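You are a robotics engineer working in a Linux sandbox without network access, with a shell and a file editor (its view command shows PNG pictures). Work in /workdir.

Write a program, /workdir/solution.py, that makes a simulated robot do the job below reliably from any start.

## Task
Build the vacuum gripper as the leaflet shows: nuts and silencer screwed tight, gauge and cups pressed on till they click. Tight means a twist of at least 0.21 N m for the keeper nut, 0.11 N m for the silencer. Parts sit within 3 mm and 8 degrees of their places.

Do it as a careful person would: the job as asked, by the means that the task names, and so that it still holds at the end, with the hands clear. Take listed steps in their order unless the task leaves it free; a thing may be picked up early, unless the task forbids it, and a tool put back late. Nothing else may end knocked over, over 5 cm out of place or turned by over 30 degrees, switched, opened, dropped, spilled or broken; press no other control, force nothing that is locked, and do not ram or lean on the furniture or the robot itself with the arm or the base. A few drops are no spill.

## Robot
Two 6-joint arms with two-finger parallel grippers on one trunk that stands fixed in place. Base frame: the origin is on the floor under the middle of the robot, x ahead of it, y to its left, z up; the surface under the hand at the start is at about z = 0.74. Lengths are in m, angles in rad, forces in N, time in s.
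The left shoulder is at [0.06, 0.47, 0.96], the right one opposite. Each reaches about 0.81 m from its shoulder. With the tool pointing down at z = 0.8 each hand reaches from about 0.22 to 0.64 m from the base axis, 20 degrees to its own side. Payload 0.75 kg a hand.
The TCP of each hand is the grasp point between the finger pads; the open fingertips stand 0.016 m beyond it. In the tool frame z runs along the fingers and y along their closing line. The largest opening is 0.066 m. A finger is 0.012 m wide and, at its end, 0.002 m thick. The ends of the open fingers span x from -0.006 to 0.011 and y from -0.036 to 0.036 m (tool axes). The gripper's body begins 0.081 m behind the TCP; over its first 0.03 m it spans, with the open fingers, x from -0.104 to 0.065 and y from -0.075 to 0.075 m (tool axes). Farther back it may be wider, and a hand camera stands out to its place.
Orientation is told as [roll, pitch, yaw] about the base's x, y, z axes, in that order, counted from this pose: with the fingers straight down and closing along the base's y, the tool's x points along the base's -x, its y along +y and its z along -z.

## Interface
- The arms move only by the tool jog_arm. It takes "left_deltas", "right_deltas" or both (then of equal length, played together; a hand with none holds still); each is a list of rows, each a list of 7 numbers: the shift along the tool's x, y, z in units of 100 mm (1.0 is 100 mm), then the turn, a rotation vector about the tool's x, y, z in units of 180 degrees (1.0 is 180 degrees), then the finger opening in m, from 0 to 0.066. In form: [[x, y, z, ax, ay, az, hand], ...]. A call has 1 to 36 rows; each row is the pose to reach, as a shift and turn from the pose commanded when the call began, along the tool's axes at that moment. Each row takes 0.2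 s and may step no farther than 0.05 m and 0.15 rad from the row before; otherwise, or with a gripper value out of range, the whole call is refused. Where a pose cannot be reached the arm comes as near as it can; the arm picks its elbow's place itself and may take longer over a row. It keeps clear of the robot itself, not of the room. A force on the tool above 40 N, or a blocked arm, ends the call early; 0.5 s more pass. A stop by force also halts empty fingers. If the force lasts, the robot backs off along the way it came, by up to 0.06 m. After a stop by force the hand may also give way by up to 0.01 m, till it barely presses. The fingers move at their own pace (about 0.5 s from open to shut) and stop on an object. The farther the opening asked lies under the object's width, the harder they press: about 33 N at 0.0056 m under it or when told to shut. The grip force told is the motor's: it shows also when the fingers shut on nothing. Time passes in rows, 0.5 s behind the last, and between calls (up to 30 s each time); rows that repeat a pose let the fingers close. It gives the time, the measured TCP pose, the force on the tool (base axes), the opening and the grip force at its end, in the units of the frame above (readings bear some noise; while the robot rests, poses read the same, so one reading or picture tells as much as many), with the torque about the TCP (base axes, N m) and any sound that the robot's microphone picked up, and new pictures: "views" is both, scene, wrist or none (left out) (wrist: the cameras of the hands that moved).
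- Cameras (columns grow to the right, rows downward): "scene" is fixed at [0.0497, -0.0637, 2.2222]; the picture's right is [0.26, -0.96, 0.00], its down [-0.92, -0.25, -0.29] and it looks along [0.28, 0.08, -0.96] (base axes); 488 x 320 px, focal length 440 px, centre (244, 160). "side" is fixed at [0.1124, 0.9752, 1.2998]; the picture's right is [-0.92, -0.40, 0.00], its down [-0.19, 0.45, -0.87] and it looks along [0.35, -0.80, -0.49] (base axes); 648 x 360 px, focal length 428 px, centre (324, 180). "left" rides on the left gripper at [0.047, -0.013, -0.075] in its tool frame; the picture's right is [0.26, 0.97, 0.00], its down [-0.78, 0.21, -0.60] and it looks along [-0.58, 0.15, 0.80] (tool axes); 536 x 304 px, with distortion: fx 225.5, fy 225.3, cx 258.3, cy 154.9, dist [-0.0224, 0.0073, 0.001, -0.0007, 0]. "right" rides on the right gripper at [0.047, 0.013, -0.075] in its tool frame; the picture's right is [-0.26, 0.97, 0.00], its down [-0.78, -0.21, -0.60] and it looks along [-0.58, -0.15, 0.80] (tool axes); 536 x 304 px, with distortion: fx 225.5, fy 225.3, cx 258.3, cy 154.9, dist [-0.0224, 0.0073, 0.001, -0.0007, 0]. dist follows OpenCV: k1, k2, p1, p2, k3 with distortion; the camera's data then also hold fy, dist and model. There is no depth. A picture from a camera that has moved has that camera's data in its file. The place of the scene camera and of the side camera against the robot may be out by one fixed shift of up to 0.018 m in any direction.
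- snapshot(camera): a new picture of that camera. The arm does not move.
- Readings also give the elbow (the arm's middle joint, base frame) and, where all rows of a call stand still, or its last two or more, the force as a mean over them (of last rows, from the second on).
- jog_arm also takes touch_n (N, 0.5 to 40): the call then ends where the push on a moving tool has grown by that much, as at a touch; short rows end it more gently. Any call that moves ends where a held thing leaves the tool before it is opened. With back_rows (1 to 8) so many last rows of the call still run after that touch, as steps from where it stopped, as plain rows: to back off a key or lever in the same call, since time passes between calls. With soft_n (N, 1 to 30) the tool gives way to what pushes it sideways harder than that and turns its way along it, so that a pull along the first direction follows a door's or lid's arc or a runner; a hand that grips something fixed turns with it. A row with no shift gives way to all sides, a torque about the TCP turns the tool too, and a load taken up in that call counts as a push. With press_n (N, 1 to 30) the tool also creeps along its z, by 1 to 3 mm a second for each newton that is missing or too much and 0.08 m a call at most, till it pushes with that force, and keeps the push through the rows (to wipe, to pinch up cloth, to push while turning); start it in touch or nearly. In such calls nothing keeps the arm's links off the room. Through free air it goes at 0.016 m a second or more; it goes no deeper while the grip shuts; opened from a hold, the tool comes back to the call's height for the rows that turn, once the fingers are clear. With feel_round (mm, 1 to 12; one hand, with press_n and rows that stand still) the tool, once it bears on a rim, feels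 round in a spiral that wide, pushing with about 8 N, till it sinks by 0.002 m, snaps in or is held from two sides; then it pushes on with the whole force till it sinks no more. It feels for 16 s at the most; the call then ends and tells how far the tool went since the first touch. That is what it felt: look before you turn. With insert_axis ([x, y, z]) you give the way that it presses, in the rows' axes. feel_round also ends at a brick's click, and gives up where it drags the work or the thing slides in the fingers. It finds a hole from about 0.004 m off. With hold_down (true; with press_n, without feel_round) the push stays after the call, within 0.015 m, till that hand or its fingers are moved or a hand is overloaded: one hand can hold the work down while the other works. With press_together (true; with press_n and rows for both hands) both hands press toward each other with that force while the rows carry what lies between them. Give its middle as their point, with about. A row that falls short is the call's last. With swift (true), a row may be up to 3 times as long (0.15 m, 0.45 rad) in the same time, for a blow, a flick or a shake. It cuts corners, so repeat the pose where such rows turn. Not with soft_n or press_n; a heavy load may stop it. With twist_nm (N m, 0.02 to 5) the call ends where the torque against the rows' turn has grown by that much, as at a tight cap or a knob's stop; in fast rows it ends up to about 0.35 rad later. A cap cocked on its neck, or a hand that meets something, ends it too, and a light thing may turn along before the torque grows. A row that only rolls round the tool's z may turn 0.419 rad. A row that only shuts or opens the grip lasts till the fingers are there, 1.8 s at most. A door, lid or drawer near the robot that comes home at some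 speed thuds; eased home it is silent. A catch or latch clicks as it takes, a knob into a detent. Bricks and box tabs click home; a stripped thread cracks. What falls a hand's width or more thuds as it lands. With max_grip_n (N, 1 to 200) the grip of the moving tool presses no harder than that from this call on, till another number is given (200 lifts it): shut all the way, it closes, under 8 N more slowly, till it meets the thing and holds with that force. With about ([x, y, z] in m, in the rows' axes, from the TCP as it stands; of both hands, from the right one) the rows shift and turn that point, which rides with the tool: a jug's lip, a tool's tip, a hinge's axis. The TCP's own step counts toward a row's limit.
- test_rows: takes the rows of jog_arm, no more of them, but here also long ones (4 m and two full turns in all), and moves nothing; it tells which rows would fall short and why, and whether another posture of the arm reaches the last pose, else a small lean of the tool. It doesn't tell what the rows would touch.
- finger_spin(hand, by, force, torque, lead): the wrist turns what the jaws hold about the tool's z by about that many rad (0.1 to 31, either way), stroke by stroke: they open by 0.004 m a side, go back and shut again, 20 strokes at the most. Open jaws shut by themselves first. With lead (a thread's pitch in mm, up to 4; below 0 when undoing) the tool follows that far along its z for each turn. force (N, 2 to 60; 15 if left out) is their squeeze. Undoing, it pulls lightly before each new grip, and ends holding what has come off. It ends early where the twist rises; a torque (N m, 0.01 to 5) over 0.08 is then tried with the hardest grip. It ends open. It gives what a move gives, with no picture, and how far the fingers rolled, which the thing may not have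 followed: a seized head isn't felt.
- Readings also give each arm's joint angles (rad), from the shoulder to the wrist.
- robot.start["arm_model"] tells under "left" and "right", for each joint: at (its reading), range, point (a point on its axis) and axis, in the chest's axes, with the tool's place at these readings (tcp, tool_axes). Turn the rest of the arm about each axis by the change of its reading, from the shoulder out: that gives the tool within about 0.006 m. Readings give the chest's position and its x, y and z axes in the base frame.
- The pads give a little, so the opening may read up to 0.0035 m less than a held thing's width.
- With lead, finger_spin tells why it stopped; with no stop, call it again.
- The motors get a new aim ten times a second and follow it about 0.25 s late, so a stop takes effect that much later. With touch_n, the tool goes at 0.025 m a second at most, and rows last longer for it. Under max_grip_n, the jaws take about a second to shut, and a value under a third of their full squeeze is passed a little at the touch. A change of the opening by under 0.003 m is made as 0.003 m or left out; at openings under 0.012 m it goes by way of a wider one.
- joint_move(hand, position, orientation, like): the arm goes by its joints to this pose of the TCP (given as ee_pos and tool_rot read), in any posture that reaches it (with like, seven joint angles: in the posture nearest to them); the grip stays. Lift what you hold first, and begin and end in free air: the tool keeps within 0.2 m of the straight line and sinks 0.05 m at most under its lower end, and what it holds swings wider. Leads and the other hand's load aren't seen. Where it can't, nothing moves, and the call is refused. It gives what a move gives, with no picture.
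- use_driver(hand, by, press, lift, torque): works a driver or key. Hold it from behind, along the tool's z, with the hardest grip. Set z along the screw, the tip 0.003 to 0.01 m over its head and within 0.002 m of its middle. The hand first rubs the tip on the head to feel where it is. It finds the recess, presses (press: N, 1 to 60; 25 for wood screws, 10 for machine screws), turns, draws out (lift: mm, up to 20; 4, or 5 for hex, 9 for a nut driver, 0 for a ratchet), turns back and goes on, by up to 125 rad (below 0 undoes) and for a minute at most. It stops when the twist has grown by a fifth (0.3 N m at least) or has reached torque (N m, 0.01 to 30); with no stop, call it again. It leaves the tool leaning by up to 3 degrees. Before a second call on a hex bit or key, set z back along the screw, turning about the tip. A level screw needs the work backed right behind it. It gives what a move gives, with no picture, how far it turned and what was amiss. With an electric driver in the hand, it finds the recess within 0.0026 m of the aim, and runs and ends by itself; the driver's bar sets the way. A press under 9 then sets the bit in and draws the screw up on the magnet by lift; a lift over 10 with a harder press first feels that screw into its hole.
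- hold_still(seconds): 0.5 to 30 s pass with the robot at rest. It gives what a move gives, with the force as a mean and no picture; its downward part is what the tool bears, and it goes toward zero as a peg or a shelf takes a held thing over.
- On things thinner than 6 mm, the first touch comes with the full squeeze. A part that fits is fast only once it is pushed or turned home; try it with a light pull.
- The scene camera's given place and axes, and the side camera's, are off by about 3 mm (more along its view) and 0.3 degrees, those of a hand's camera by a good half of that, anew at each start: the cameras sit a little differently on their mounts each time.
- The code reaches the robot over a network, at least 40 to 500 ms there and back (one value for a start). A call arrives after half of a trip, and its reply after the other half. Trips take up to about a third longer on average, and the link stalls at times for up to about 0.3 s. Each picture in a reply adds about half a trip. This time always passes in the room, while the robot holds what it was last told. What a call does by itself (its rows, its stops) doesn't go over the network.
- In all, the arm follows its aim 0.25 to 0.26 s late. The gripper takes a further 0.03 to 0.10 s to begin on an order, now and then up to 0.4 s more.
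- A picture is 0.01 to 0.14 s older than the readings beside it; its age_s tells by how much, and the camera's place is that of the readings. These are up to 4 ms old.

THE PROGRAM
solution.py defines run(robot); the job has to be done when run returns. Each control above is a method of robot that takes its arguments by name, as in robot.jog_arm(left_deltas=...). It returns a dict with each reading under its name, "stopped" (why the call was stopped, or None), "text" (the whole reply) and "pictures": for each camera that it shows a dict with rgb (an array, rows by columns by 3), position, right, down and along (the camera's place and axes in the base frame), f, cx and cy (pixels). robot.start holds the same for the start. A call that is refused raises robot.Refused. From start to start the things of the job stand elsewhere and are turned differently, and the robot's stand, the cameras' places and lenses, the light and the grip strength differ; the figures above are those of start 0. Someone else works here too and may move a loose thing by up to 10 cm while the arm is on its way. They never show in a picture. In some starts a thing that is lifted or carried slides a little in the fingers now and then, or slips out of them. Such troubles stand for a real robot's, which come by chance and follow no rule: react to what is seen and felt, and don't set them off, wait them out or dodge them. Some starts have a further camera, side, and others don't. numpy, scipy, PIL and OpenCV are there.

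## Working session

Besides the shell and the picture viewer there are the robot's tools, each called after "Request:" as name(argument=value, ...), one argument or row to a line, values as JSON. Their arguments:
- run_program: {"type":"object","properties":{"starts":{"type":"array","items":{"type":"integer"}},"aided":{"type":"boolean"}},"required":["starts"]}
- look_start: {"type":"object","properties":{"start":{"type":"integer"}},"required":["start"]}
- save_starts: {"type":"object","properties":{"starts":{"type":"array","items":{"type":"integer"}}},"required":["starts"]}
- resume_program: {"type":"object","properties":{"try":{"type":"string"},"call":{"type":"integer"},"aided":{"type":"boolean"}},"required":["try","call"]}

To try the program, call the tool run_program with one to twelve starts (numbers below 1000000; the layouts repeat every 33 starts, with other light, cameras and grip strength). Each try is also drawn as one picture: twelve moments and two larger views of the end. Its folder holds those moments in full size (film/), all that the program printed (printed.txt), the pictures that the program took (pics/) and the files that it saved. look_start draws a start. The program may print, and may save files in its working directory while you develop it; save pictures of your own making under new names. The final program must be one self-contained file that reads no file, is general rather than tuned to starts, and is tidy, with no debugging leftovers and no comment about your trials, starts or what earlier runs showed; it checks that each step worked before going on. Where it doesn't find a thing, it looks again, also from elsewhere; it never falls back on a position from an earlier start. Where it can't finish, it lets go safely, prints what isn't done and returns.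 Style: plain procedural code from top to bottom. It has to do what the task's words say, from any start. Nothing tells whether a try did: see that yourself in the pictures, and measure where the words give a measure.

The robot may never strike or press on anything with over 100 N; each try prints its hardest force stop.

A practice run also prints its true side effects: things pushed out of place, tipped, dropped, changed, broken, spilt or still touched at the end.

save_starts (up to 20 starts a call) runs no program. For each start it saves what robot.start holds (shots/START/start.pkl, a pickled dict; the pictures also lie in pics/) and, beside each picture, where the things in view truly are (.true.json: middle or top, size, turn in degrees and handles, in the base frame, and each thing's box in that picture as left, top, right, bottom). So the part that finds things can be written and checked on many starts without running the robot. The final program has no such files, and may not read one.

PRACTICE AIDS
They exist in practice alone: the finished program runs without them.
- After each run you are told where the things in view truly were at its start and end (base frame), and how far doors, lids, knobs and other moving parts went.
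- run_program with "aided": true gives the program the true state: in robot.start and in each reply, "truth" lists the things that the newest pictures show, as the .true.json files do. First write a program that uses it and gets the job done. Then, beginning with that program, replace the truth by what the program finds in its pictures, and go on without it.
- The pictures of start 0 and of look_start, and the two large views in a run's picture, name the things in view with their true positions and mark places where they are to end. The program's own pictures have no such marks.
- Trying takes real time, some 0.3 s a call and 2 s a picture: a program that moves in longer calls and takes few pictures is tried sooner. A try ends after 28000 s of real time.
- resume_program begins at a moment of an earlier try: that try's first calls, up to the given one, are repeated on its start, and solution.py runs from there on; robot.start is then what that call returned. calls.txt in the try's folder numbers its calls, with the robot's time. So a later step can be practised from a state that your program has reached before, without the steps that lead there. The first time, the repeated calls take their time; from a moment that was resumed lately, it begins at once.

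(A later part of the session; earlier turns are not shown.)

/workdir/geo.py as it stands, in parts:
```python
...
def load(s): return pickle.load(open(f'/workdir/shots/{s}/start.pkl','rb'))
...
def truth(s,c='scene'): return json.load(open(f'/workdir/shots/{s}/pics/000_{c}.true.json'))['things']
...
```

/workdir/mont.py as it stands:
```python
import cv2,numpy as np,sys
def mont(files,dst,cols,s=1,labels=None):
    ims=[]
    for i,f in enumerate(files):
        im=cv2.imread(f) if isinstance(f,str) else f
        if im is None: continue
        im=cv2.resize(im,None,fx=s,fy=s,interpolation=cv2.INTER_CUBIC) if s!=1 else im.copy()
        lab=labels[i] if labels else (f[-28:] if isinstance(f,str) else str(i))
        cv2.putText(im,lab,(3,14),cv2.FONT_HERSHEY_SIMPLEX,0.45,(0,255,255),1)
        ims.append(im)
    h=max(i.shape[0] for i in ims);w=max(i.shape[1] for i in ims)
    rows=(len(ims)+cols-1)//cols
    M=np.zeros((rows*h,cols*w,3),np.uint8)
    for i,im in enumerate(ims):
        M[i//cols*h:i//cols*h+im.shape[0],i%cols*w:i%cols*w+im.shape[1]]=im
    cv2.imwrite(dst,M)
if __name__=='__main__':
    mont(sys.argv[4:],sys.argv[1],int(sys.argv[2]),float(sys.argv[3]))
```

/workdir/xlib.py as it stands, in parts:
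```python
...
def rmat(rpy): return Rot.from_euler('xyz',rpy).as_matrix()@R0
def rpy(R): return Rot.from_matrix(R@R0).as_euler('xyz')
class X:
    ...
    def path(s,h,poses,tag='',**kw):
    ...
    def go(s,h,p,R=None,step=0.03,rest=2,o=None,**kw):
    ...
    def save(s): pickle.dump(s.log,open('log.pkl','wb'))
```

View /workdir/v/a.png

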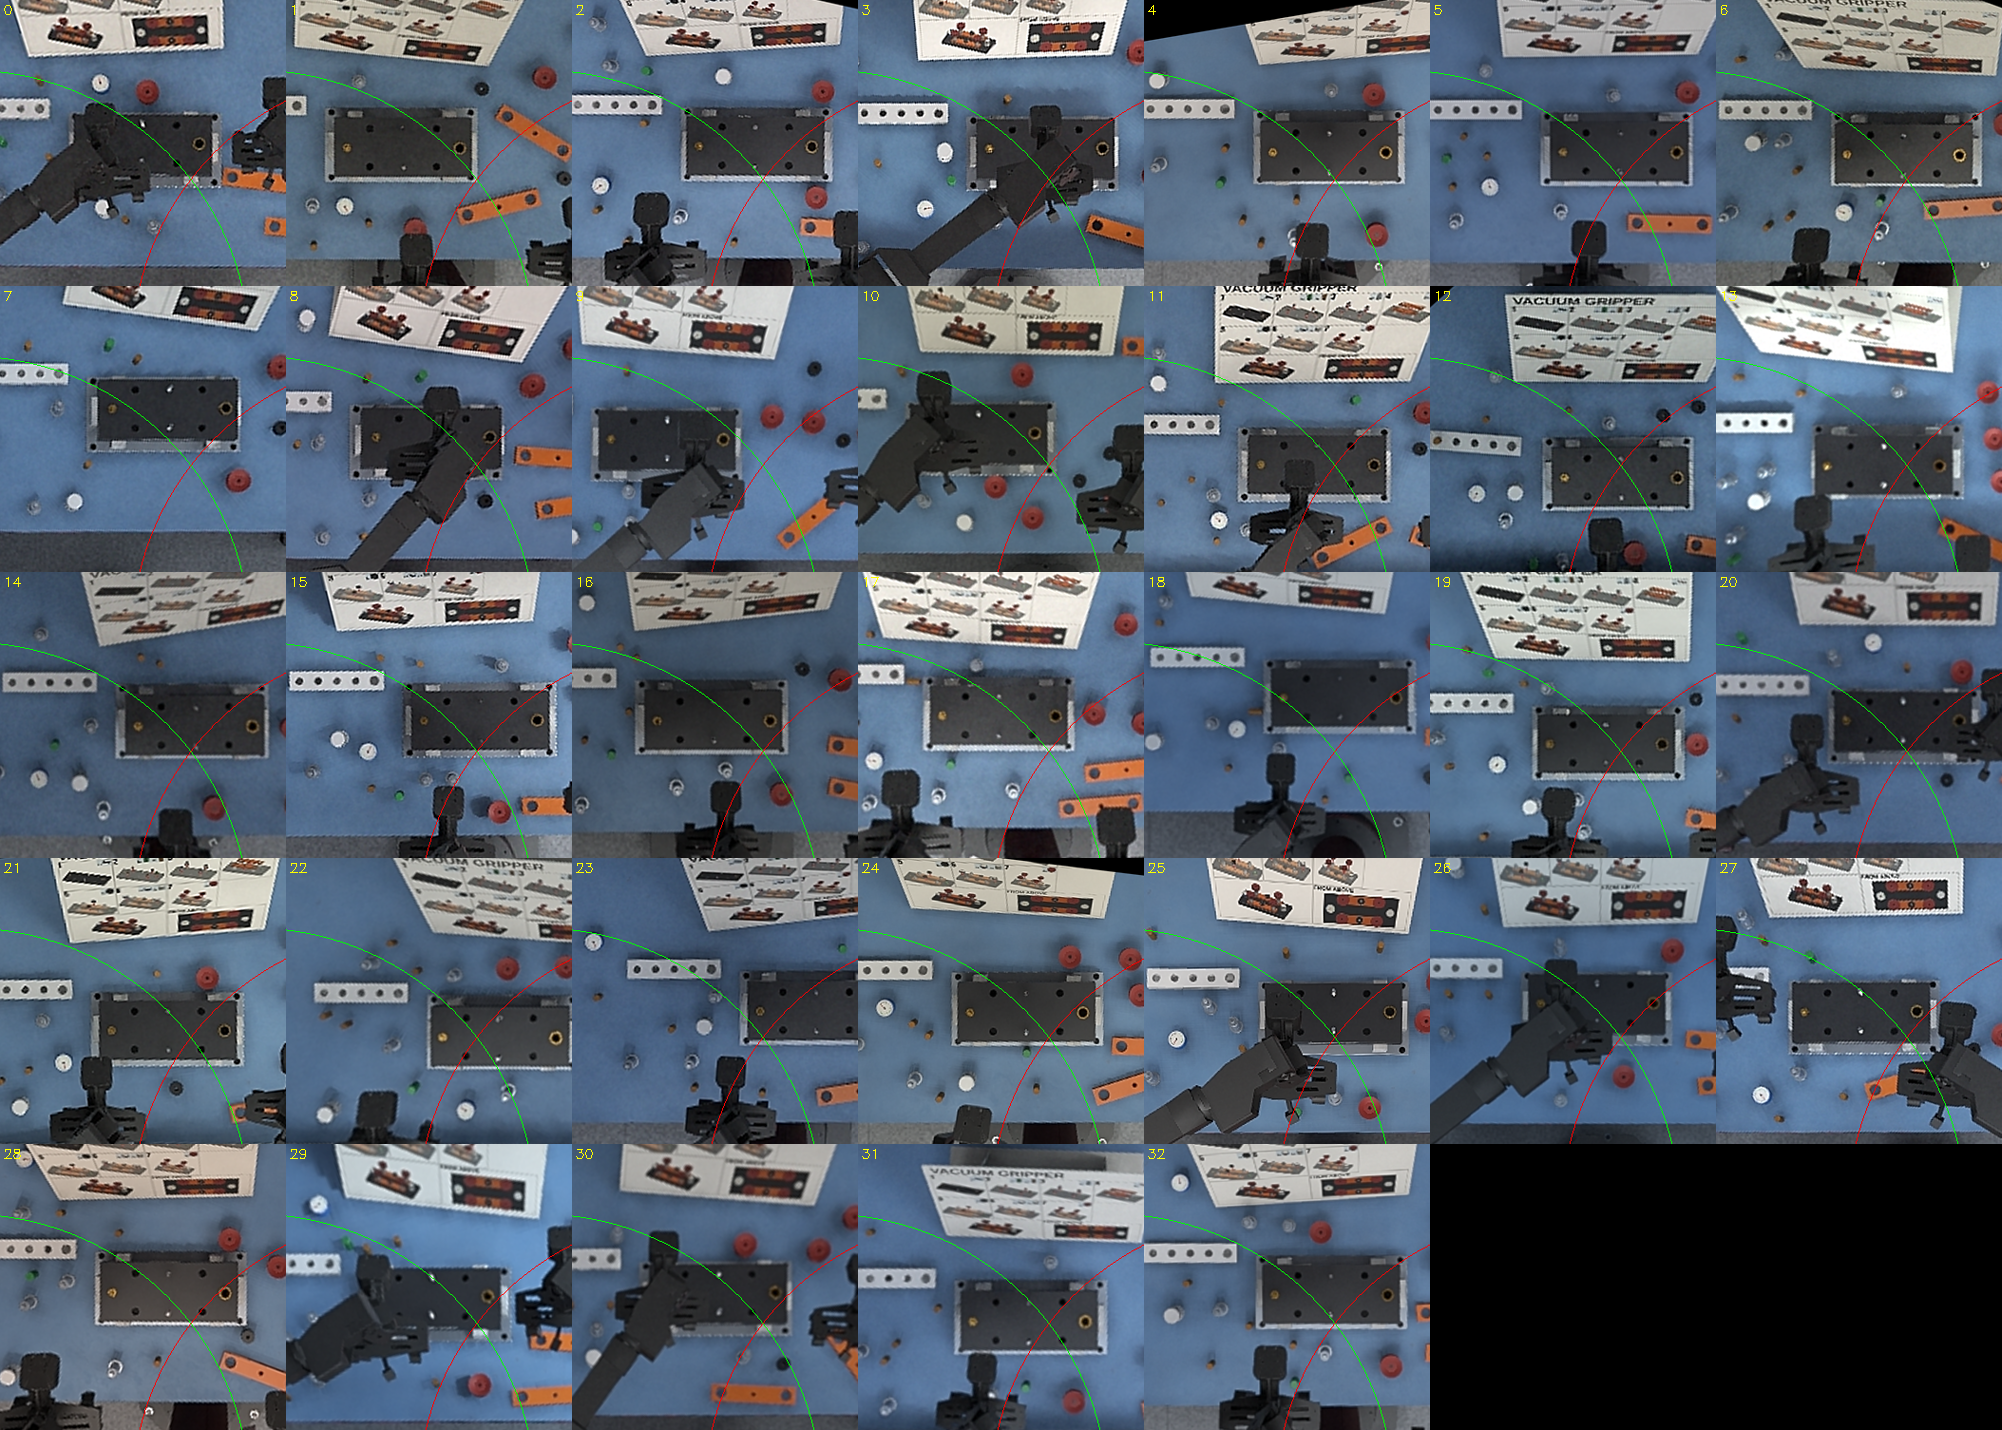

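```bash
cd /workdir; cat > kin.py <<'E'
import numpy as np
from scipy.spatial.transform import Rotation as Rot
J=[0,1,3,4,5,6]
def rod(a,t):
    K=np.array([[0,-a[2],a[1]],[a[2],0,-a[0]],[-a[1],a[0],0]])
    return np.eye(3)+np.sin(t)*K+(1-np.cos(t))*K@K
def model(m):
    ax=np.array(m['axis'])[J];ax/=np.linalg.norm(ax,axis=1)[:,None]
    return dict(at=np.array(m['at'])[J],ax=ax,pt=np.array(m['point'])[J]+[0,0,0.96],tcp=np.array(m['tcp'])+[0,0,0.96],R=Rot.from_matrix(np.array(m['tool_axes']).T).as_matrix())
def fk(m,q,full=False):
    R=np.eye(3);t=np.zeros(3);A=[];P=[]
    for a,p,d in zip(m['ax'],m['pt'],q-m['at']):
        A.append(R@a);P.append(R@p+t)
        Ri=rod(a,d);t=t+R@(p-Ri@p);R=R@Ri
    p=R@m['tcp']+t
    if full: return p,R@m['R'],np.array(A),np.array(P)
    return p,R@m['R']
def jac(m,q):
    p,R,A,P=fk(m,q,True)
    return p,R,np.vstack([np.cross(A,p-P).T,A.T])
def ik(m,p,R,q):
    q=np.array(q,float)
    for i in range(50):
        p0,R0,Jm=jac(m,q)
        e=np.r_[p-p0,Rot.from_matrix(R@R0.T).as_rotvec()]
        if np.abs(e).max()<1e-6:break
        q+=np.clip(np.linalg.solve(Jm.T@Jm+1e-6*np.eye(6),Jm.T@e),-.2,.2)
    return q
E
python3 - <<'E'
from kin import *
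from xlib import *
from geo import *
L=pickle.load(open('runs/004_start0/log.pkl','rb'))
M={h:model(L[0]['r']['arm_model'][h]) for h in ('left','right')}
for h in M:
    p,R,A,P=fk(M[h],np.zeros(6),True);print(h,p,R,A,P,sep='\n')
for e in L[1:13]+L[21:30]:
    if e['kind']!='jog':continue
    h=e['h'];r=e['r'];q=np.array(r[h+'_joint angles'])[J]
    p,R,Jm=jac(M[h],q)
    qc=ik(M[h],*e['cmd'],q)
    F=np.r_[r.get(h+'_mean force',r[h+'_force']),r[h+'_ft_torque']]
    print(h,'fkerr',((p-r[h+'_ee_pos'])*1000).round(1),'q',q,'dq',((qc-q)*1000).round(0),'tau',(Jm.T@F).round(2))
for s in range(33):
    for t in truth(s):
        if t['tilt']>1 or abs(t['foot_top_z'][0]-0.74)>0.001: print(s,t)
E
```

```text
left
[0.1195 0.47   1.7597]
[[ 1.      0.0008 -0.0009]
 [-0.0008  1.      0.0002]
 [ 0.0009 -0.0002  1.    ]]
[[ 0.      0.     -1.    ]
 [ 0.0001  1.      0.    ]
 [ 0.0001  1.      0.    ]
 [ 0.      0.     -1.    ]
 [ 0.0001  1.     -0.0001]
 [ 0.0001 -0.0001 -1.    ]]
[[0.06   0.47   0.912 ]
 [0.06   0.47   0.96  ]
 [0.1196 0.47   1.26  ]
 [0.1196 0.47   1.46  ]
 [0.1195 0.47   1.56  ]
 [0.1196 0.47   1.6647]]
right
[ 0.1195 -0.47    1.7598]
[[ 1.     -0.0007 -0.0007]
 [ 0.0007  1.     -0.    ]
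 [ 0.0007  0.      1.    ]]
[[ 0.      0.      1.    ]
 [ 0.0001  1.      0.    ]
 [ 0.0001  1.      0.    ]
 [-0.     -0.      1.    ]
 [ 0.0001  1.     -0.    ]
 [-0.     -0.      1.    ]]
[[ 0.06   -0.47    0.912 ]
 [ 0.06   -0.47    0.96  ]
 [ 0.1196 -0.47    1.26  ]
 [ 0.1196 -0.47    1.4601]
 [ 0.1196 -0.47    1.5601]
 [ 0.1197 -0.47    1.6648]]
right fkerr [-0.  -0.2 -0.1] q [ 0.079 -0.365  2.147  0.009  1.36   0.08 ] dq [ 4. -4. -0. -9.  5.  2.] tau [ 0.1  -0.15 -2.02  0.06 -1.42  0.01]
left fkerr [0.2 0.1 0. ] q [ 0.08  -0.356  2.147  0.01   1.363  0.079] dq [  3. -13.  -0. -10.   2.   3.] tau [ 0.04 -0.17 -2.24 -0.09 -1.09 -0.04]
left fkerr [-0.3  0.3  0. ] q [0.745 0.733 0.705 0.002 1.7   0.744] dq [  1.  15. -16.  -1.   6.   2.] tau [ 0.09  1.96  3.51  0.    2.75 -0.01]
left fkerr [-0.5 -0.1  0.1] q [0.737 0.773 0.88  0.002 1.477 0.737] dq [-3. 10. 10. -1. -8. -4.] tau [ 0.07 -1.72 -1.48 -0.02 -0.43 -0.01]
left fkerr [-0.3  0.  -0.4] q [0.679 1.124 0.236 0.176 1.969 0.726] dq [-29.   0.   0.   0.   0.   0.] tau [-0.08 -0.38  0.15 -0.07  0.63  0.02]
left fkerr [0.2 0.4 0.2] q [ 0.679  0.6    1.492 -0.096  0.97   0.728] dq [-23.  16. -87.  97. 151. -74.] tau [-0.14  0.08 -2.84 -0.11 -1.98  0.01]
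left fkerr [ 0.1 -0.4 -0.4] q [ 0.59   0.763  1.098 -0.077  1.164  0.613] dq [ -22.   97. -148.   78.  169.  -46.] tau [-0.01  1.11  3.18  0.05  2.1  -0.  ]
left fkerr [-0.4 -0.5  0.1] q [ 0.688  0.983  0.679 -0.08   1.372  0.695] dq [ -21.  172. -307.   81.  243.  -29.] tau [-0.39  2.08  3.82  0.03  3.13 -0.01]
left fkerr [0.2 0.2 0. ] q [ 0.782  0.759  1.21  -0.101  1.11   0.82 ] dq [-23.  16. -99. 102. 146. -62.] tau [ 0.15 -0.37 -3.31 -0.04 -2.38  0.02]
left fkerr [-0.4 -0.1 -0.4] q [ 0.871  0.939  0.801 -0.103  1.312  0.888] dq [ -26.  100. -198.  104.  189.  -43.] tau [-0.39  1.63  3.56  0.06  2.78  0.01]
left fkerr [0.1 0.  0.4] q [ 0.82   1.216  0.239 -0.099  1.592  0.812] dq [-68.   0.   0. 100.   0. -61.] tau [-0.13 -0.8   0.09 -0.05  0.91  0.06]
right fkerr [ 0.6 -0.2 -0. ] q [ 0.876  0.951  0.272 -0.003  1.913  0.878] dq [ 77.   0.   0. 118.   0.  42.] tau [-0.58  0.56  0.95 -0.16  1.18 -0.03]
right fkerr [-0.2  0.4 -0.7] q [ 0.867  0.915  0.677 -0.003  1.578  0.869] dq [  62.  400. -400.  137.  400.   33.] tau [ 0.04 -1.19 -3.48  0.04 -3.25  0.03]
right fkerr [0.3 0.3 0.7] q [0.824 1.08  0.288 0.117 1.862 0.85 ] dq [39.  0.  0. -0.  0.  0.] tau [ 0.22 -0.07  0.83 -0.01  1.49  0.02]
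right fkerr [ 0.6 -0.3 -0.6] q [ 1.005  1.091  0.511 -0.206  1.414  1.026] dq [  19.  400. -400.  207.  400.   -4.] tau [ 0.16 -1.34 -1.66 -0.05 -1.28 -0.02]
right fkerr [0.  0.1 0.1] q [ 0.986  1.189  0.23  -0.204  1.553  0.972] dq [-49.   0.   0. 204.   0. -38.] tau [-0.4  -3.25 -1.09 -0.33  0.99 -0.01]
right fkerr [-0.1 -0.3 -0.5] q [ 0.915  0.829  1.066 -0.209  1.14   0.993] dq [ -63.  800. -800.  324.  800. -180.] tau [ 0.72 -0.38 -2.96  0.04 -2.33  0.  ]
right fkerr [-0.  -0.2 -0.4] q [ 1.033  0.696  1.379 -0.253  0.986  1.164] dq [  -63.  1039. -1200.   183.  1200.  -359.] tau [ 0.35  0.11 -2.53 -0.05 -1.81  0.01]
right fkerr [ 0.3 -0.1  0.2] q [ 0.956  0.524  1.688 -0.271  0.831  1.129] dq [  -48.  1122. -1600.   272.  1354.  -221.] tau [ 0.49  0.43 -2.13  0.01 -1.39  0.03]
right fkerr [0.3 0.2 0.1] q [ 0.827  0.593  1.429 -0.218  0.956  0.937] dq [   -4.  1065. -1200.    93.  1200.  -162.] tau [-0.14  0.39  2.31  0.04  1.38 -0.04]
12 {'name': 'bronze filter', 'centre': [0.461, 0.391, 0.759], 'size': [0.014, 0.014, 0.03], 'yaw': 18.0, 'tilt': 0, 'foot_top_z': [0.744, 0.774]}
17 {'name': 'bronze filter', 'centre': [0.554, 0.285, 0.747], 'size': [0.014, 0.014, 0.03], 'yaw': 180.0, 'tilt': 90, 'foot_top_z': [0.739, 0.755], 'box': [283, 187, 292, 194]}
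18 {'name': 'bronze filter', 'centre': [0.503, 0.181, 0.747], 'size': [0.014, 0.014, 0.03], 'yaw': 180.0, 'tilt': 90, 'foot_top_z': [0.737, 0.757], 'box': [293, 193, 302, 199]}
```

```bash
cd /workdir; python3 mont.py v/a.png 3 1 shots/{2,3,4,5,6,9,14,17,18}/pics/000_side.png
```

```text
(no output)
```

View /workdir/v/a.png

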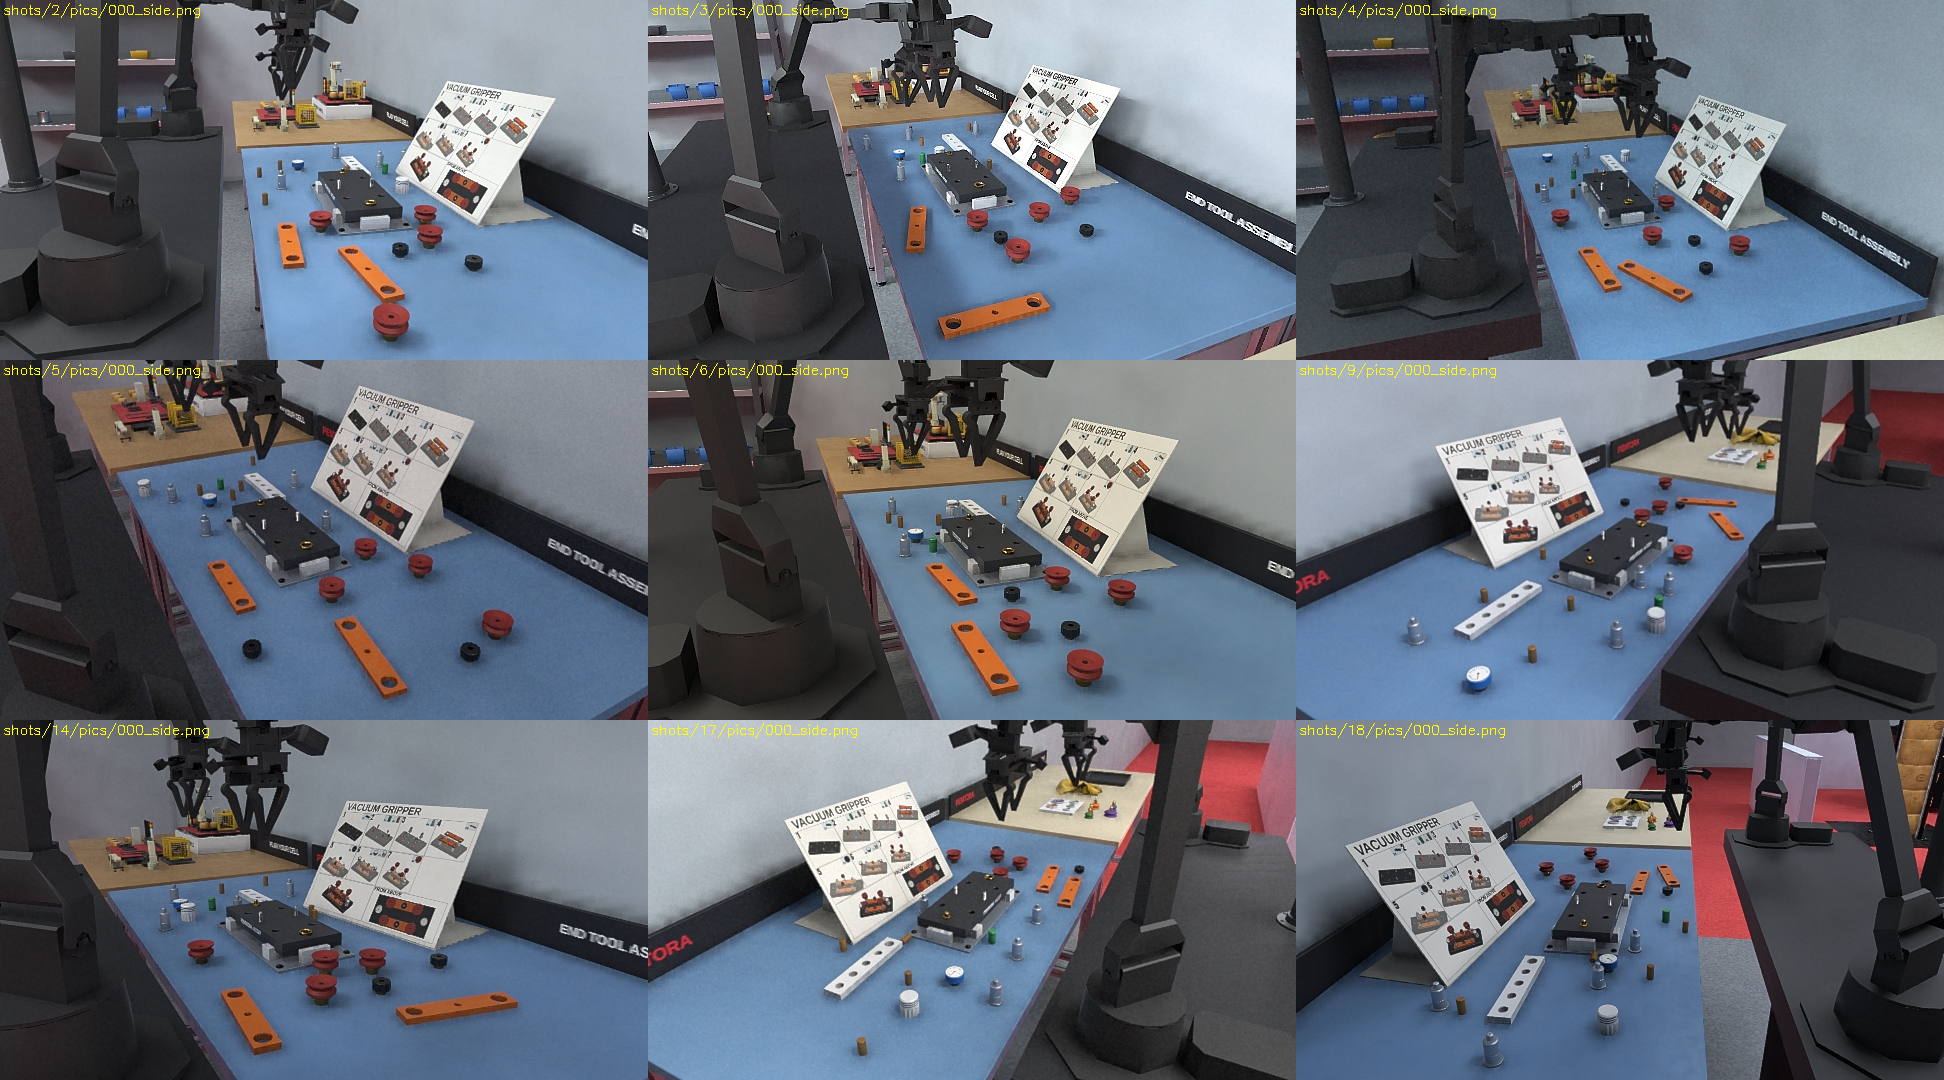

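```bash
cd /workdir; cat > solution.py <<'E'
import sys; sys.path.insert(0,'/workdir')
from xlib import *
from kin import *
def run(robot):
    x=X(robot)
    M={h:model(robot.start['arm_model'][h]) for h in ('left','right')}
    rng=np.random.default_rng(0)
    try:
        x.go('right',(0.30,-0.45,1.0),rmat([0,0,0]))
        h='left'
        for p,R in [((0.45,0.15,0.86),rmat([0,0,-0.6])),((0.52,0.02,0.86),rmat([0,-0.6,-0.6])),((0.32,0.35,0.86),rmat([0,0,0]))]:
            x.go(h,p,R)
            r=robot.joint_move(hand=h,position=list(map(float,p)),orientation=list(map(float,rpy(R)))); x.last=r; print(r['text'])
            q0=ik(M[h],np.array(p),R,np.array(r[h+'_joint angles'])[J])
            seq=np.r_[np.arange(0,0.031,0.005),np.arange(0.025,-0.031,-0.005),np.arange(-0.025,0.031,0.005),0.03,0.03,-0.03,-0.03,0.03,0]
            for d in seq:
                q=q0+d*np.array([1,1,-1,1,1,1])
                x.go(h,*fk(M[h],q),rest=1); x.log[-1]['qc']=q
    finally: x.save()
E
```

```text
(no output)
```

Request:
run_program(
  starts=[0,1],
)

```text
start 0: the program ran to its end; ended at 152 s after 118 calls; force stops 0; side effects: none; picture: runs/005_start0/film.png
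truly, at the start (base frame, m): bronze filter middle [0.628, 0.326, 0.755], turned 137.0 degrees; cup stem middle [0.276, 0.515, 0.765], turned -95.0 degrees; bronze filter middle [0.464, 0.302, 0.755], turned -126.0 degrees; cup stem middle [0.57, 0.592, 0.765], turned 141.0 degrees; bronze filter middle [0.332, 0.14, 0.755], turned -10.0 degrees; cup stem middle [0.392, 0.415, 0.765], turned -36.0 degrees; bronze filter middle [0.456, 0.509, 0.755], turned -3.0 degrees; cup stem middle [0.319, 0.08, 0.765], turned 104.0 degrees; keeper bar middle [0.418, -0.158, 0.745], turned 83.0 degrees; keeper bar middle [0.315, -0.249, 0.745], turned 85.0 degrees; ejector cartridge middle [0.497, 0.405, 0.756], turned 8.0 degrees; bellows cup middle [0.6, 0.092, 0.758], turned -62.0 degrees; bellows cup middle [0.667, -0.318, 0.758], turned 82.0 degrees; bellows cup middle [0.38, -0.397, 0.758], turned 1.0 degrees; bellows cup middle [0.527, -0.261, 0.758], turned -42.0 degrees; keeper nut middle [0.508, -0.102, 0.75], turned 4.0 degrees
truly, at the end (base frame, m): bronze filter middle [0.628, 0.326, 0.755], turned 137.0 degrees; cup stem middle [0.276, 0.515, 0.765], turned -95.0 degrees; bronze filter middle [0.464, 0.302, 0.755], turned -126.0 degrees; cup stem middle [0.57, 0.592, 0.765], turned 141.0 degrees; bronze filter middle [0.332, 0.14, 0.755], turned -10.0 degrees; cup stem middle [0.392, 0.415, 0.765], turned -36.0 degrees; bronze filter middle [0.456, 0.509, 0.755], turned -3.0 degrees; cup stem middle [0.319, 0.08, 0.765], turned 104.0 degrees; keeper bar middle [0.418, -0.158, 0.745], turned 83.0 degrees; keeper bar middle [0.315, -0.249, 0.745], turned 85.0 degrees; ejector cartridge middle [0.497, 0.405, 0.756], turned 8.0 degrees; bellows cup middle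 [0.6, 0.092, 0.758], turned -62.0 degrees; bellows cup middle [0.667, -0.318, 0.758], turned 82.0 degrees; bellows cup middle [0.38, -0.397, 0.758], turned 1.0 degrees; bellows cup middle [0.527, -0.261, 0.758], turned -42.0 degrees; keeper nut middle [0.508, -0.102, 0.75], turned 4.0 degrees
time_s: 7.1
left_ee_pos: [0.4488, 0.1495, 0.8585]
left_tool_rot: [-0.001, 0.004, -0.599]
left_force: [2.2, -2.1, 2.3]
left_ft_torque: [0.1, 0.21, -0.02]
left_opening: 0.0661
left_grasp_force: 0.0
left_joint angles: [0.688, 0.632, 0.0, 1.311, 0.003, 1.204, 0.087]
left_elbow: [0.234, 0.327, 1.1669]
right_ee_pos: [0.3004, -0.449, 0.9988]
right_tool_rot: [0.008, 0.002, -0.003]
right_force: [5.2, 1.9, 0.9]
right_ft_torque: [-0.03, -0.18, -0.03]
right_opening: 0.0661
right_grasp_force: 0.0
right_joint angles: [0.079, -0.367, 0.0, 2.149, 0.01, 1.361, 0.08]
right_elbow: [0.0082, -0.4741, 1.2612]
chest position: [0.0001, 0.0001, 0.9599]
chest axes: [[1.0, 0.0, 0.0], [0.0, 1.0, 0.0], [0.0, 0.0, 1.0]]
time_s: 56.2
left_ee_pos: [0.5169, 0.0236, 0.8498]
left_tool_rot: [0.005, -0.571, -0.602]
left_force: [-3.9, 4.3, 2.0]
left_ft_torque: [0.16, 0.2, 0.07]
left_opening: 0.0661
left_grasp_force: 0.1
left_joint angles: [0.81, 0.787, 0.0, 1.164, -0.197, 0.639, 0.335]
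left_elbow: [0.2351, 0.285, 1.1291]
right_ee_pos: [0.2984, -0.4494, 0.9999]
right_tool_rot: [0.01, -0.002, -0.005]
right_force: [0.6, 1.4, -0.1]
right_ft_torque: [-0.04, 0.0, -0.05]
right_opening: 0.0661
right_grasp_force: 0.2
right_joint angles: [0.077, -0.377, 0.0, 2.152, 0.01, 1.363, 0.08]
right_elbow: [0.0049, -0.4739, 1.2611]
chest position: [0.0001, 0.0001, 0.9599]
chest axes: [[1.0, 0.0, 0.0], [0.0, 1.0, 0.0], [0.0, 0.0, 1.0]]
time_s: 106.9
left_ee_pos: [0.3185, 0.3505, 0.8528]
left_tool_rot: [0.011, 0.016, -0.004]
left_force: [6.3, -2.7, -2.2]
left_ft_torque: [-0.08, -0.21, -0.03]
left_opening: 0.0661
left_grasp_force: 0.1
left_joint angles: [0.435, 0.035, 0.0, 2.29, -0.003, 0.836, 0.433]
left_elbow: [0.123, 0.4411, 1.258]
right_ee_pos: [0.2983, -0.449, 1.0005]
right_tool_rot: [0.012, -0.005, -0.005]
right_force: [0.2, 0.6, 0.1]
right_ft_torque: [0.02, 0.02, 0.03]
right_opening: 0.0661
right_grasp_force: 0.1
right_joint angles: [0.079, -0.379, 0.0, 2.152, 0.01, 1.363, 0.079]
right_elbow: [0.0041, -0.4739, 1.261]
chest position: [0.0001, 0.0001, 0.9599]
chest axes: [[1.0, 0.0, 0.0], [0.0, 1.0, 0.0], [0.0, 0.0, 1.0]]

start 1: the program ran to its end; ended at 126 s after 118 calls; force stops 0; side effects: none; picture: runs/005_start1/film.png
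truly, at the start (base frame, m): bronze filter middle [0.319, 0.22, 0.755], turned 148.0 degrees; cup stem middle [0.354, 0.341, 0.765], turned -22.0 degrees; bronze filter middle [0.678, 0.617, 0.755], turned 139.0 degrees; cup stem middle [0.441, 0.469, 0.765], turned -8.0 degrees; bronze filter middle [0.499, 0.524, 0.755], turned -117.0 degrees; cup stem middle [0.733, 0.423, 0.765], turned -91.0 degrees; bronze filter middle [0.27, 0.338, 0.755], turned -120.0 degrees; cup stem middle [0.621, 0.241, 0.765], turned 7.0 degrees; keeper bar middle [0.511, -0.138, 0.745], turned -121.0 degrees; keeper bar middle [0.352, -0.061, 0.745], turned 104.0 degrees; ejector cartridge middle [0.377, 0.527, 0.756], turned -149.0 degrees; bellows cup middle [0.722, -0.254, 0.758], turned 141.0 degrees; bellows cup middle [0.625, -0.294, 0.758], turned 120.0 degrees; bellows cup middle [0.631, -0.153, 0.758], turned -135.0 degrees; bellows cup middle [0.308, 0.122, 0.758], turned -23.0 degrees; keeper nut middle [0.606, -0.022, 0.75], turned -14.0 degrees
truly, at the end (base frame, m): bronze filter middle [0.319, 0.22, 0.755], turned 148.0 degrees; cup stem middle [0.354, 0.341, 0.765], turned -22.0 degrees; bronze filter middle [0.678, 0.617, 0.755], turned 139.0 degrees; cup stem middle [0.441, 0.469, 0.765], turned -8.0 degrees; bronze filter middle [0.499, 0.524, 0.755], turned -117.0 degrees; cup stem middle [0.733, 0.423, 0.765], turned -91.0 degrees; bronze filter middle [0.27, 0.338, 0.755], turned -120.0 degrees; cup stem middle [0.621, 0.241, 0.765], turned 7.0 degrees; keeper bar middle [0.511, -0.138, 0.745], turned -121.0 degrees; keeper bar middle [0.352, -0.061, 0.745], turned 104.0 degrees; ejector cartridge middle [0.377, 0.527, 0.756], turned -149.0 degrees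; bellows cup middle [0.722, -0.254, 0.758], turned 141.0 degrees; bellows cup middle [0.625, -0.294, 0.758], turned 120.0 degrees; bellows cup middle [0.631, -0.153, 0.758], turned -135.0 degrees; bellows cup middle [0.308, 0.122, 0.758], turned -23.0 degrees; keeper nut middle [0.606, -0.022, 0.75], turned -14.0 degrees
time_s: 7.2
left_ee_pos: [0.4468, 0.1514, 0.8543]
left_tool_rot: [-0.002, 0.016, -0.595]
left_force: [-6.1, 4.8, -0.1]
left_ft_torque: [-0.11, -0.15, 0.03]
left_opening: 0.0661
left_grasp_force: 0.1
left_joint angles: [0.688, 0.635, 0.0, 1.318, 0.003, 1.204, 0.091]
left_elbow: [0.235, 0.3259, 1.1661]
right_ee_pos: [0.2995, -0.4507, 0.9971]
right_tool_rot: [0.016, 0.007, 0.002]
right_force: [7.5, 0.7, 2.3]
right_ft_torque: [-0.06, 0.15, 0.01]
right_opening: 0.0661
right_grasp_force: 0.0
right_joint angles: [0.068, -0.365, 0.0, 2.152, 0.016, 1.361, 0.061]
right_elbow: [0.009, -0.4731, 1.2621]
chest position: [-0.0001, -0.0001, 0.9601]
chest axes: [[1.0, 0.0, 0.0], [0.0, 1.0, 0.0], [0.0, 0.0, 1.0]]
time_s: 47.1
left_ee_pos: [0.5175, 0.0244, 0.8484]
left_tool_rot: [0.005, -0.571, -0.604]
left_force: [-4.3, 5.0, 1.6]
left_ft_torque: [0.05, 0.16, 0.02]
left_opening: 0.0661
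left_grasp_force: 0.1
left_joint angles: [0.808, 0.789, 0.0, 1.168, -0.195, 0.635, 0.33]
left_elbow: [0.236, 0.286, 1.1289]
right_ee_pos: [0.2981, -0.4512, 0.9975]
right_tool_rot: [0.018, 0.001, 0.0]
right_force: [1.4, -0.2, 0.1]
right_ft_torque: [-0.03, 0.02, -0.05]
right_opening: 0.0661
right_grasp_force: 0.1
right_joint angles: [0.065, -0.374, 0.0, 2.159, 0.017, 1.358, 0.061]
right_elbow: [0.006, -0.474, 1.2611]
chest position: [-0.0001, -0.0001, 0.9601]
chest axes: [[1.0, 0.0, 0.0], [0.0, 1.0, 0.0], [0.0, 0.0, 1.0]]
time_s: 89.1
left_ee_pos: [0.3191, 0.35, 0.8524]
left_tool_rot: [0.01, 0.019, -0.002]
left_force: [6.0, -3.0, -3.9]
left_ft_torque: [-0.07, -0.2, -0.07]
left_opening: 0.0661
left_grasp_force: 0.0
left_joint angles: [0.435, 0.038, 0.0, 2.285, -0.002, 0.84, 0.435]
left_elbow: [0.1251, 0.4401, 1.2569]
right_ee_pos: [0.298, -0.451, 0.9984]
right_tool_rot: [0.018, -0.002, 0.0]
right_force: [0.8, -0.4, 0.5]
right_ft_torque: [-0.04, 0.01, 0.01]
right_opening: 0.0661
right_grasp_force: 0.2
right_joint angles: [0.065, -0.377, 0.0, 2.159, 0.017, 1.358, 0.059]
right_elbow: [0.0049, -0.4741, 1.2611]
chest position: [-0.0001, -0.0001, 0.9601]
chest axes: [[1.0, 0.0, 0.0], [0.0, 1.0, 0.0], [0.0, 0.0, 1.0]]
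```

```bash
cd /workdir; python3 -c "import matplotlib" ; cat >> kin.py <<'E'
def qread(m,r,h):
    q=np.array(r[h+'_joint angles'])[J]
    p,R,Jm=jac(m,q)
    Rr=Rot.from_euler('xyz',r[h+'_tool_rot']).as_matrix()@np.diag([-1.,1,-1])
    e=np.r_[(np.array(r[h+'_ee_pos'])-p)/0.0002,Rot.from_matrix(Rr@R.T).as_rotvec()/0.0005,np.zeros(6)]
    A=np.vstack([Jm[:3]/0.0002,Jm[3:]/0.0005,np.eye(6)/0.0004])
    return q+np.linalg.lstsq(A,e,rcond=None)[0]
E
cat > plot.py <<'E'
import cv2,numpy as np
def plot(series,w=600,h=250,title='',dots=True,yr=None):
    im=np.full((h,w,3),255,np.uint8)
    cols=[(200,0,0),(0,0,220),(0,150,0),(200,0,200),(0,150,200),(100,100,100),(0,0,0)]
    series=[s if isinstance(s,tuple) else (np.arange(len(s)),s) for s in series]
    xs=np.concatenate([s[0] for s in series]);ys=np.concatenate([s[1] for s in series])
    x0,x1=xs.min(),xs.max();y0,y1=yr or (ys.min(),ys.max())
    f=lambda x,y:(int(45+(x-x0)/(x1-x0+1e-12)*(w-55)),int(h-20-(y-y0)/(y1-y0+1e-12)*(h-40)))
    for y in np.linspace(y0,y1,5):
        cv2.line(im,f(x0,y),f(x1,y),(220,220,220));cv2.putText(im,'%.3g'%y,(0,f(x0,y)[1]),0,0.35,(0,0,0))
    for x in np.linspace(x0,x1,5): cv2.putText(im,'%.3g'%x,(f(x,y0)[0]-15,h-4),0,0.35,(0,0,0))
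    if y0<0<y1: cv2.line(im,f(x0,0),f(x1,0),(150,150,150))
    for k,(x,y) in enumerate(series):
        P=[f(a,b) for a,b in zip(x,y)]
        if dots!='only': cv2.polylines(im,[np.array(P)],False,cols[k%7],1,cv2.LINE_AA)
        if dots:
            for p in P: cv2.circle(im,p,2,cols[k%7],-1)
    cv2.putText(im,title,(100,12),0,0.45,(0,0,0))
    return im
E
python3 - <<'E'
from kin import *
from xlib import *
from plot import *
from mont import mont
ims=[]
D={}
for s in (0,1):
    L=pickle.load(open(f'runs/005_start{s}/log.pkl','rb'))
    m=model(L[0]['r']['arm_model']['left'])
    E=[e for e in L if 'qc' in e]
    D[s]=(np.array([e['qc'] for e in E]),np.array([qread(m,e['r'],'left') for e in E]))
    print(np.mean([e['real'] for e in E]),np.diff([e['r']['time_s'] for e in E])[:10])
n=len(E)//3
for j in range(6):
    for k in range(3):
        ser=[]
        for s in (0,1):
            qc,q=[a[k*n:(k+1)*n,j] for a in D[s]]
            ser.append(((qc-qc[0])*1000,(q-qc[0])*1000))
        ser.append((np.array([-30,30]),np.array([-30,30])))
        ims.append(plot(ser,400,260,f'j{j} pose{k}'))
mont(ims,'v/a.png',3,labels=['']*18)
E
```

```text
1.1335701018840343 [1.2 1.2 1.3 1.2 1.2 1.2 1.3 1.2 1.2 1.3]
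0.9965715537200103 [1.  1.  0.9 1.  1.  1.  1.  1.  1.  1. ]Traceback (most recent call last):
  File "<string>", line 1, in <module>
    import matplotlib
ModuleNotFoundError: No module named 'matplotlib'
```

View /workdir/v/a.png

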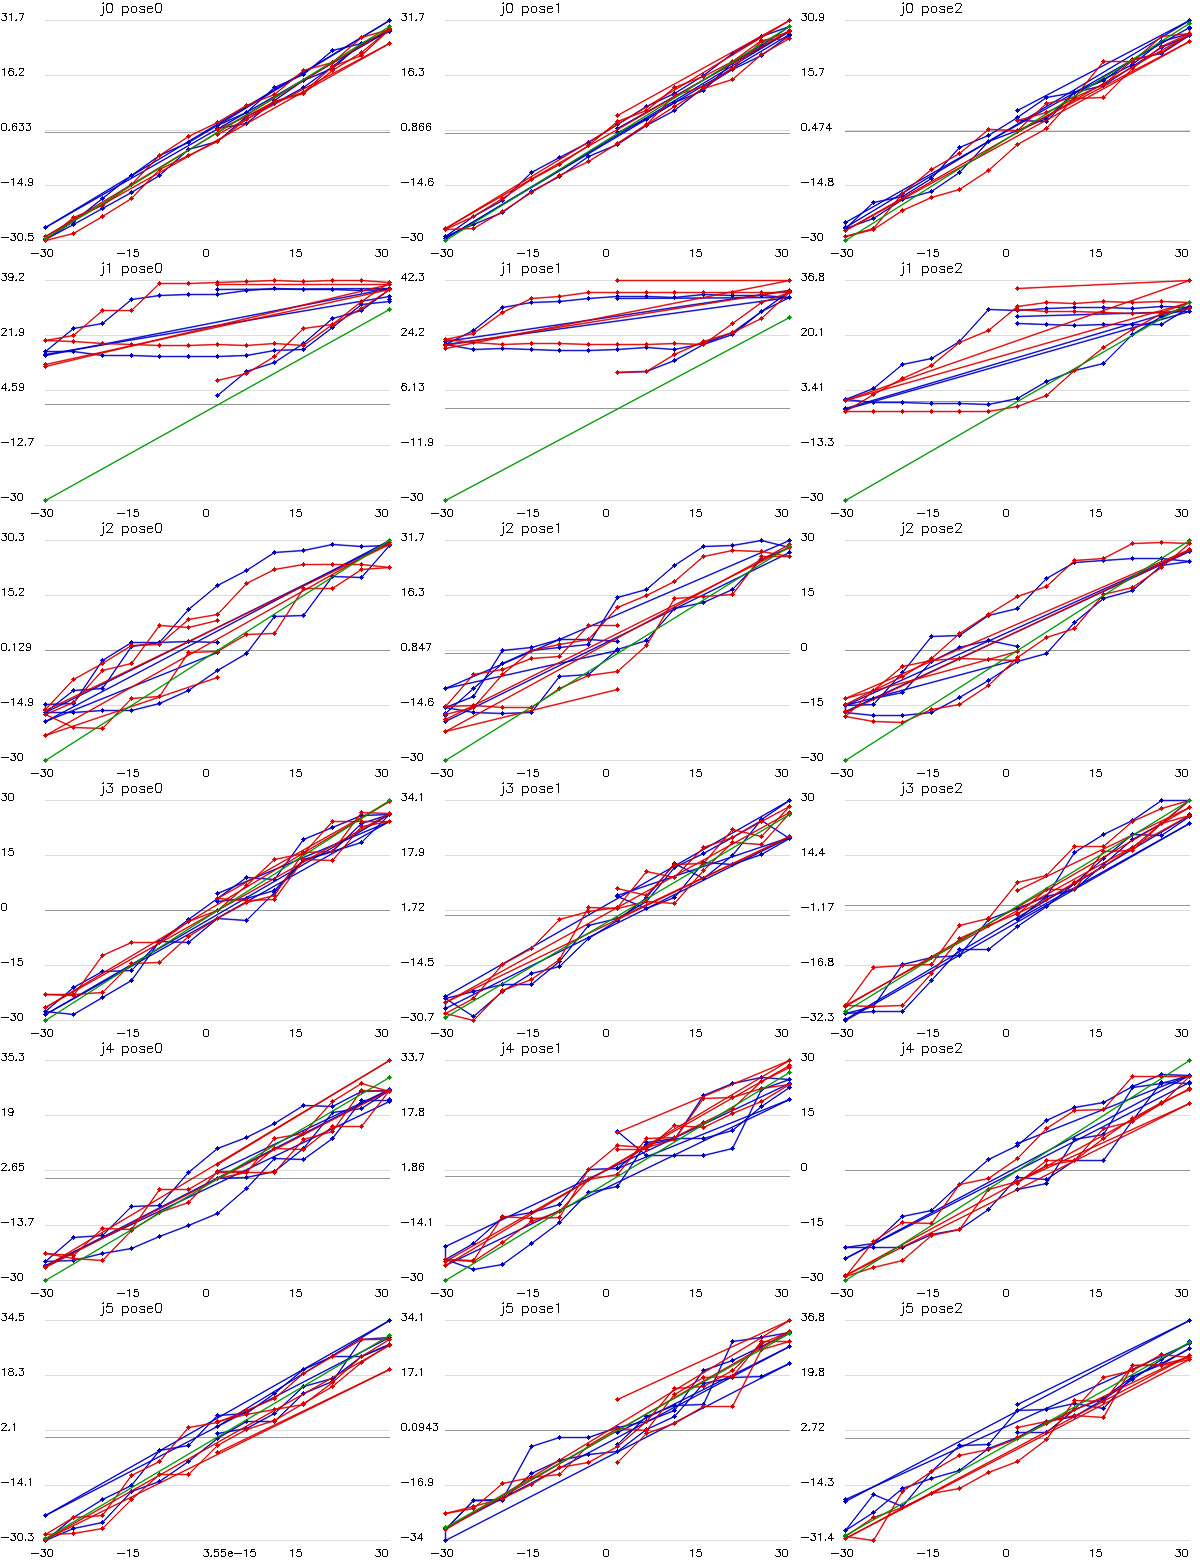

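```bash
cd /workdir; python3 - <<'E'
from kin import *
from xlib import *
from plot import *
from mont import mont
ims=[]
D={}
for s in (0,1):
    L=pickle.load(open(f'runs/005_start{s}/log.pkl','rb'))
    m=model(L[0]['r']['arm_model']['left'])
    E=[e for e in L if 'qc' in e]
    D[s]=(np.array([e['qc'] for e in E]),np.array([qread(m,e['r'],'left') for e in E]))
    if s==0:
        for e in E[:38]:
            r=e['r'];print(((np.array(r['left_joint angles'])[J]-e['qc'])*1000).round(0),(np.array(r['left_joint angles'])[J]/(2*np.pi/4096)).round(1)[[0,1,4]],((np.array(r['left_ee_pos'])-e['cmd'][0])*1000).round(1),r['left_mean force'],r['left_ft_torque'])
for j in range(6):
    ims.append(plot([(D[s][1][:,j]-D[s][0][:,j])*1000 for s in (0,1)]+[(D[0][0][:,j]-np.repeat(D[0][0][::38,j],38))*100],1300,200,f'j{j}'))
mont(ims,'v/a.png',1,labels=['']*18)
E
```

```text
[1. 3. 2. 3. 0. 1.] [448.5 412.  784.9] [-1.5 -0.1 -2. ] [1.61, -1.69, 3.03] [0.15, 0.2, 0.01]Traceback (most recent call last):
  File "<stdin>", line 14, in <module>
KeyError: 'left_mean force'
```

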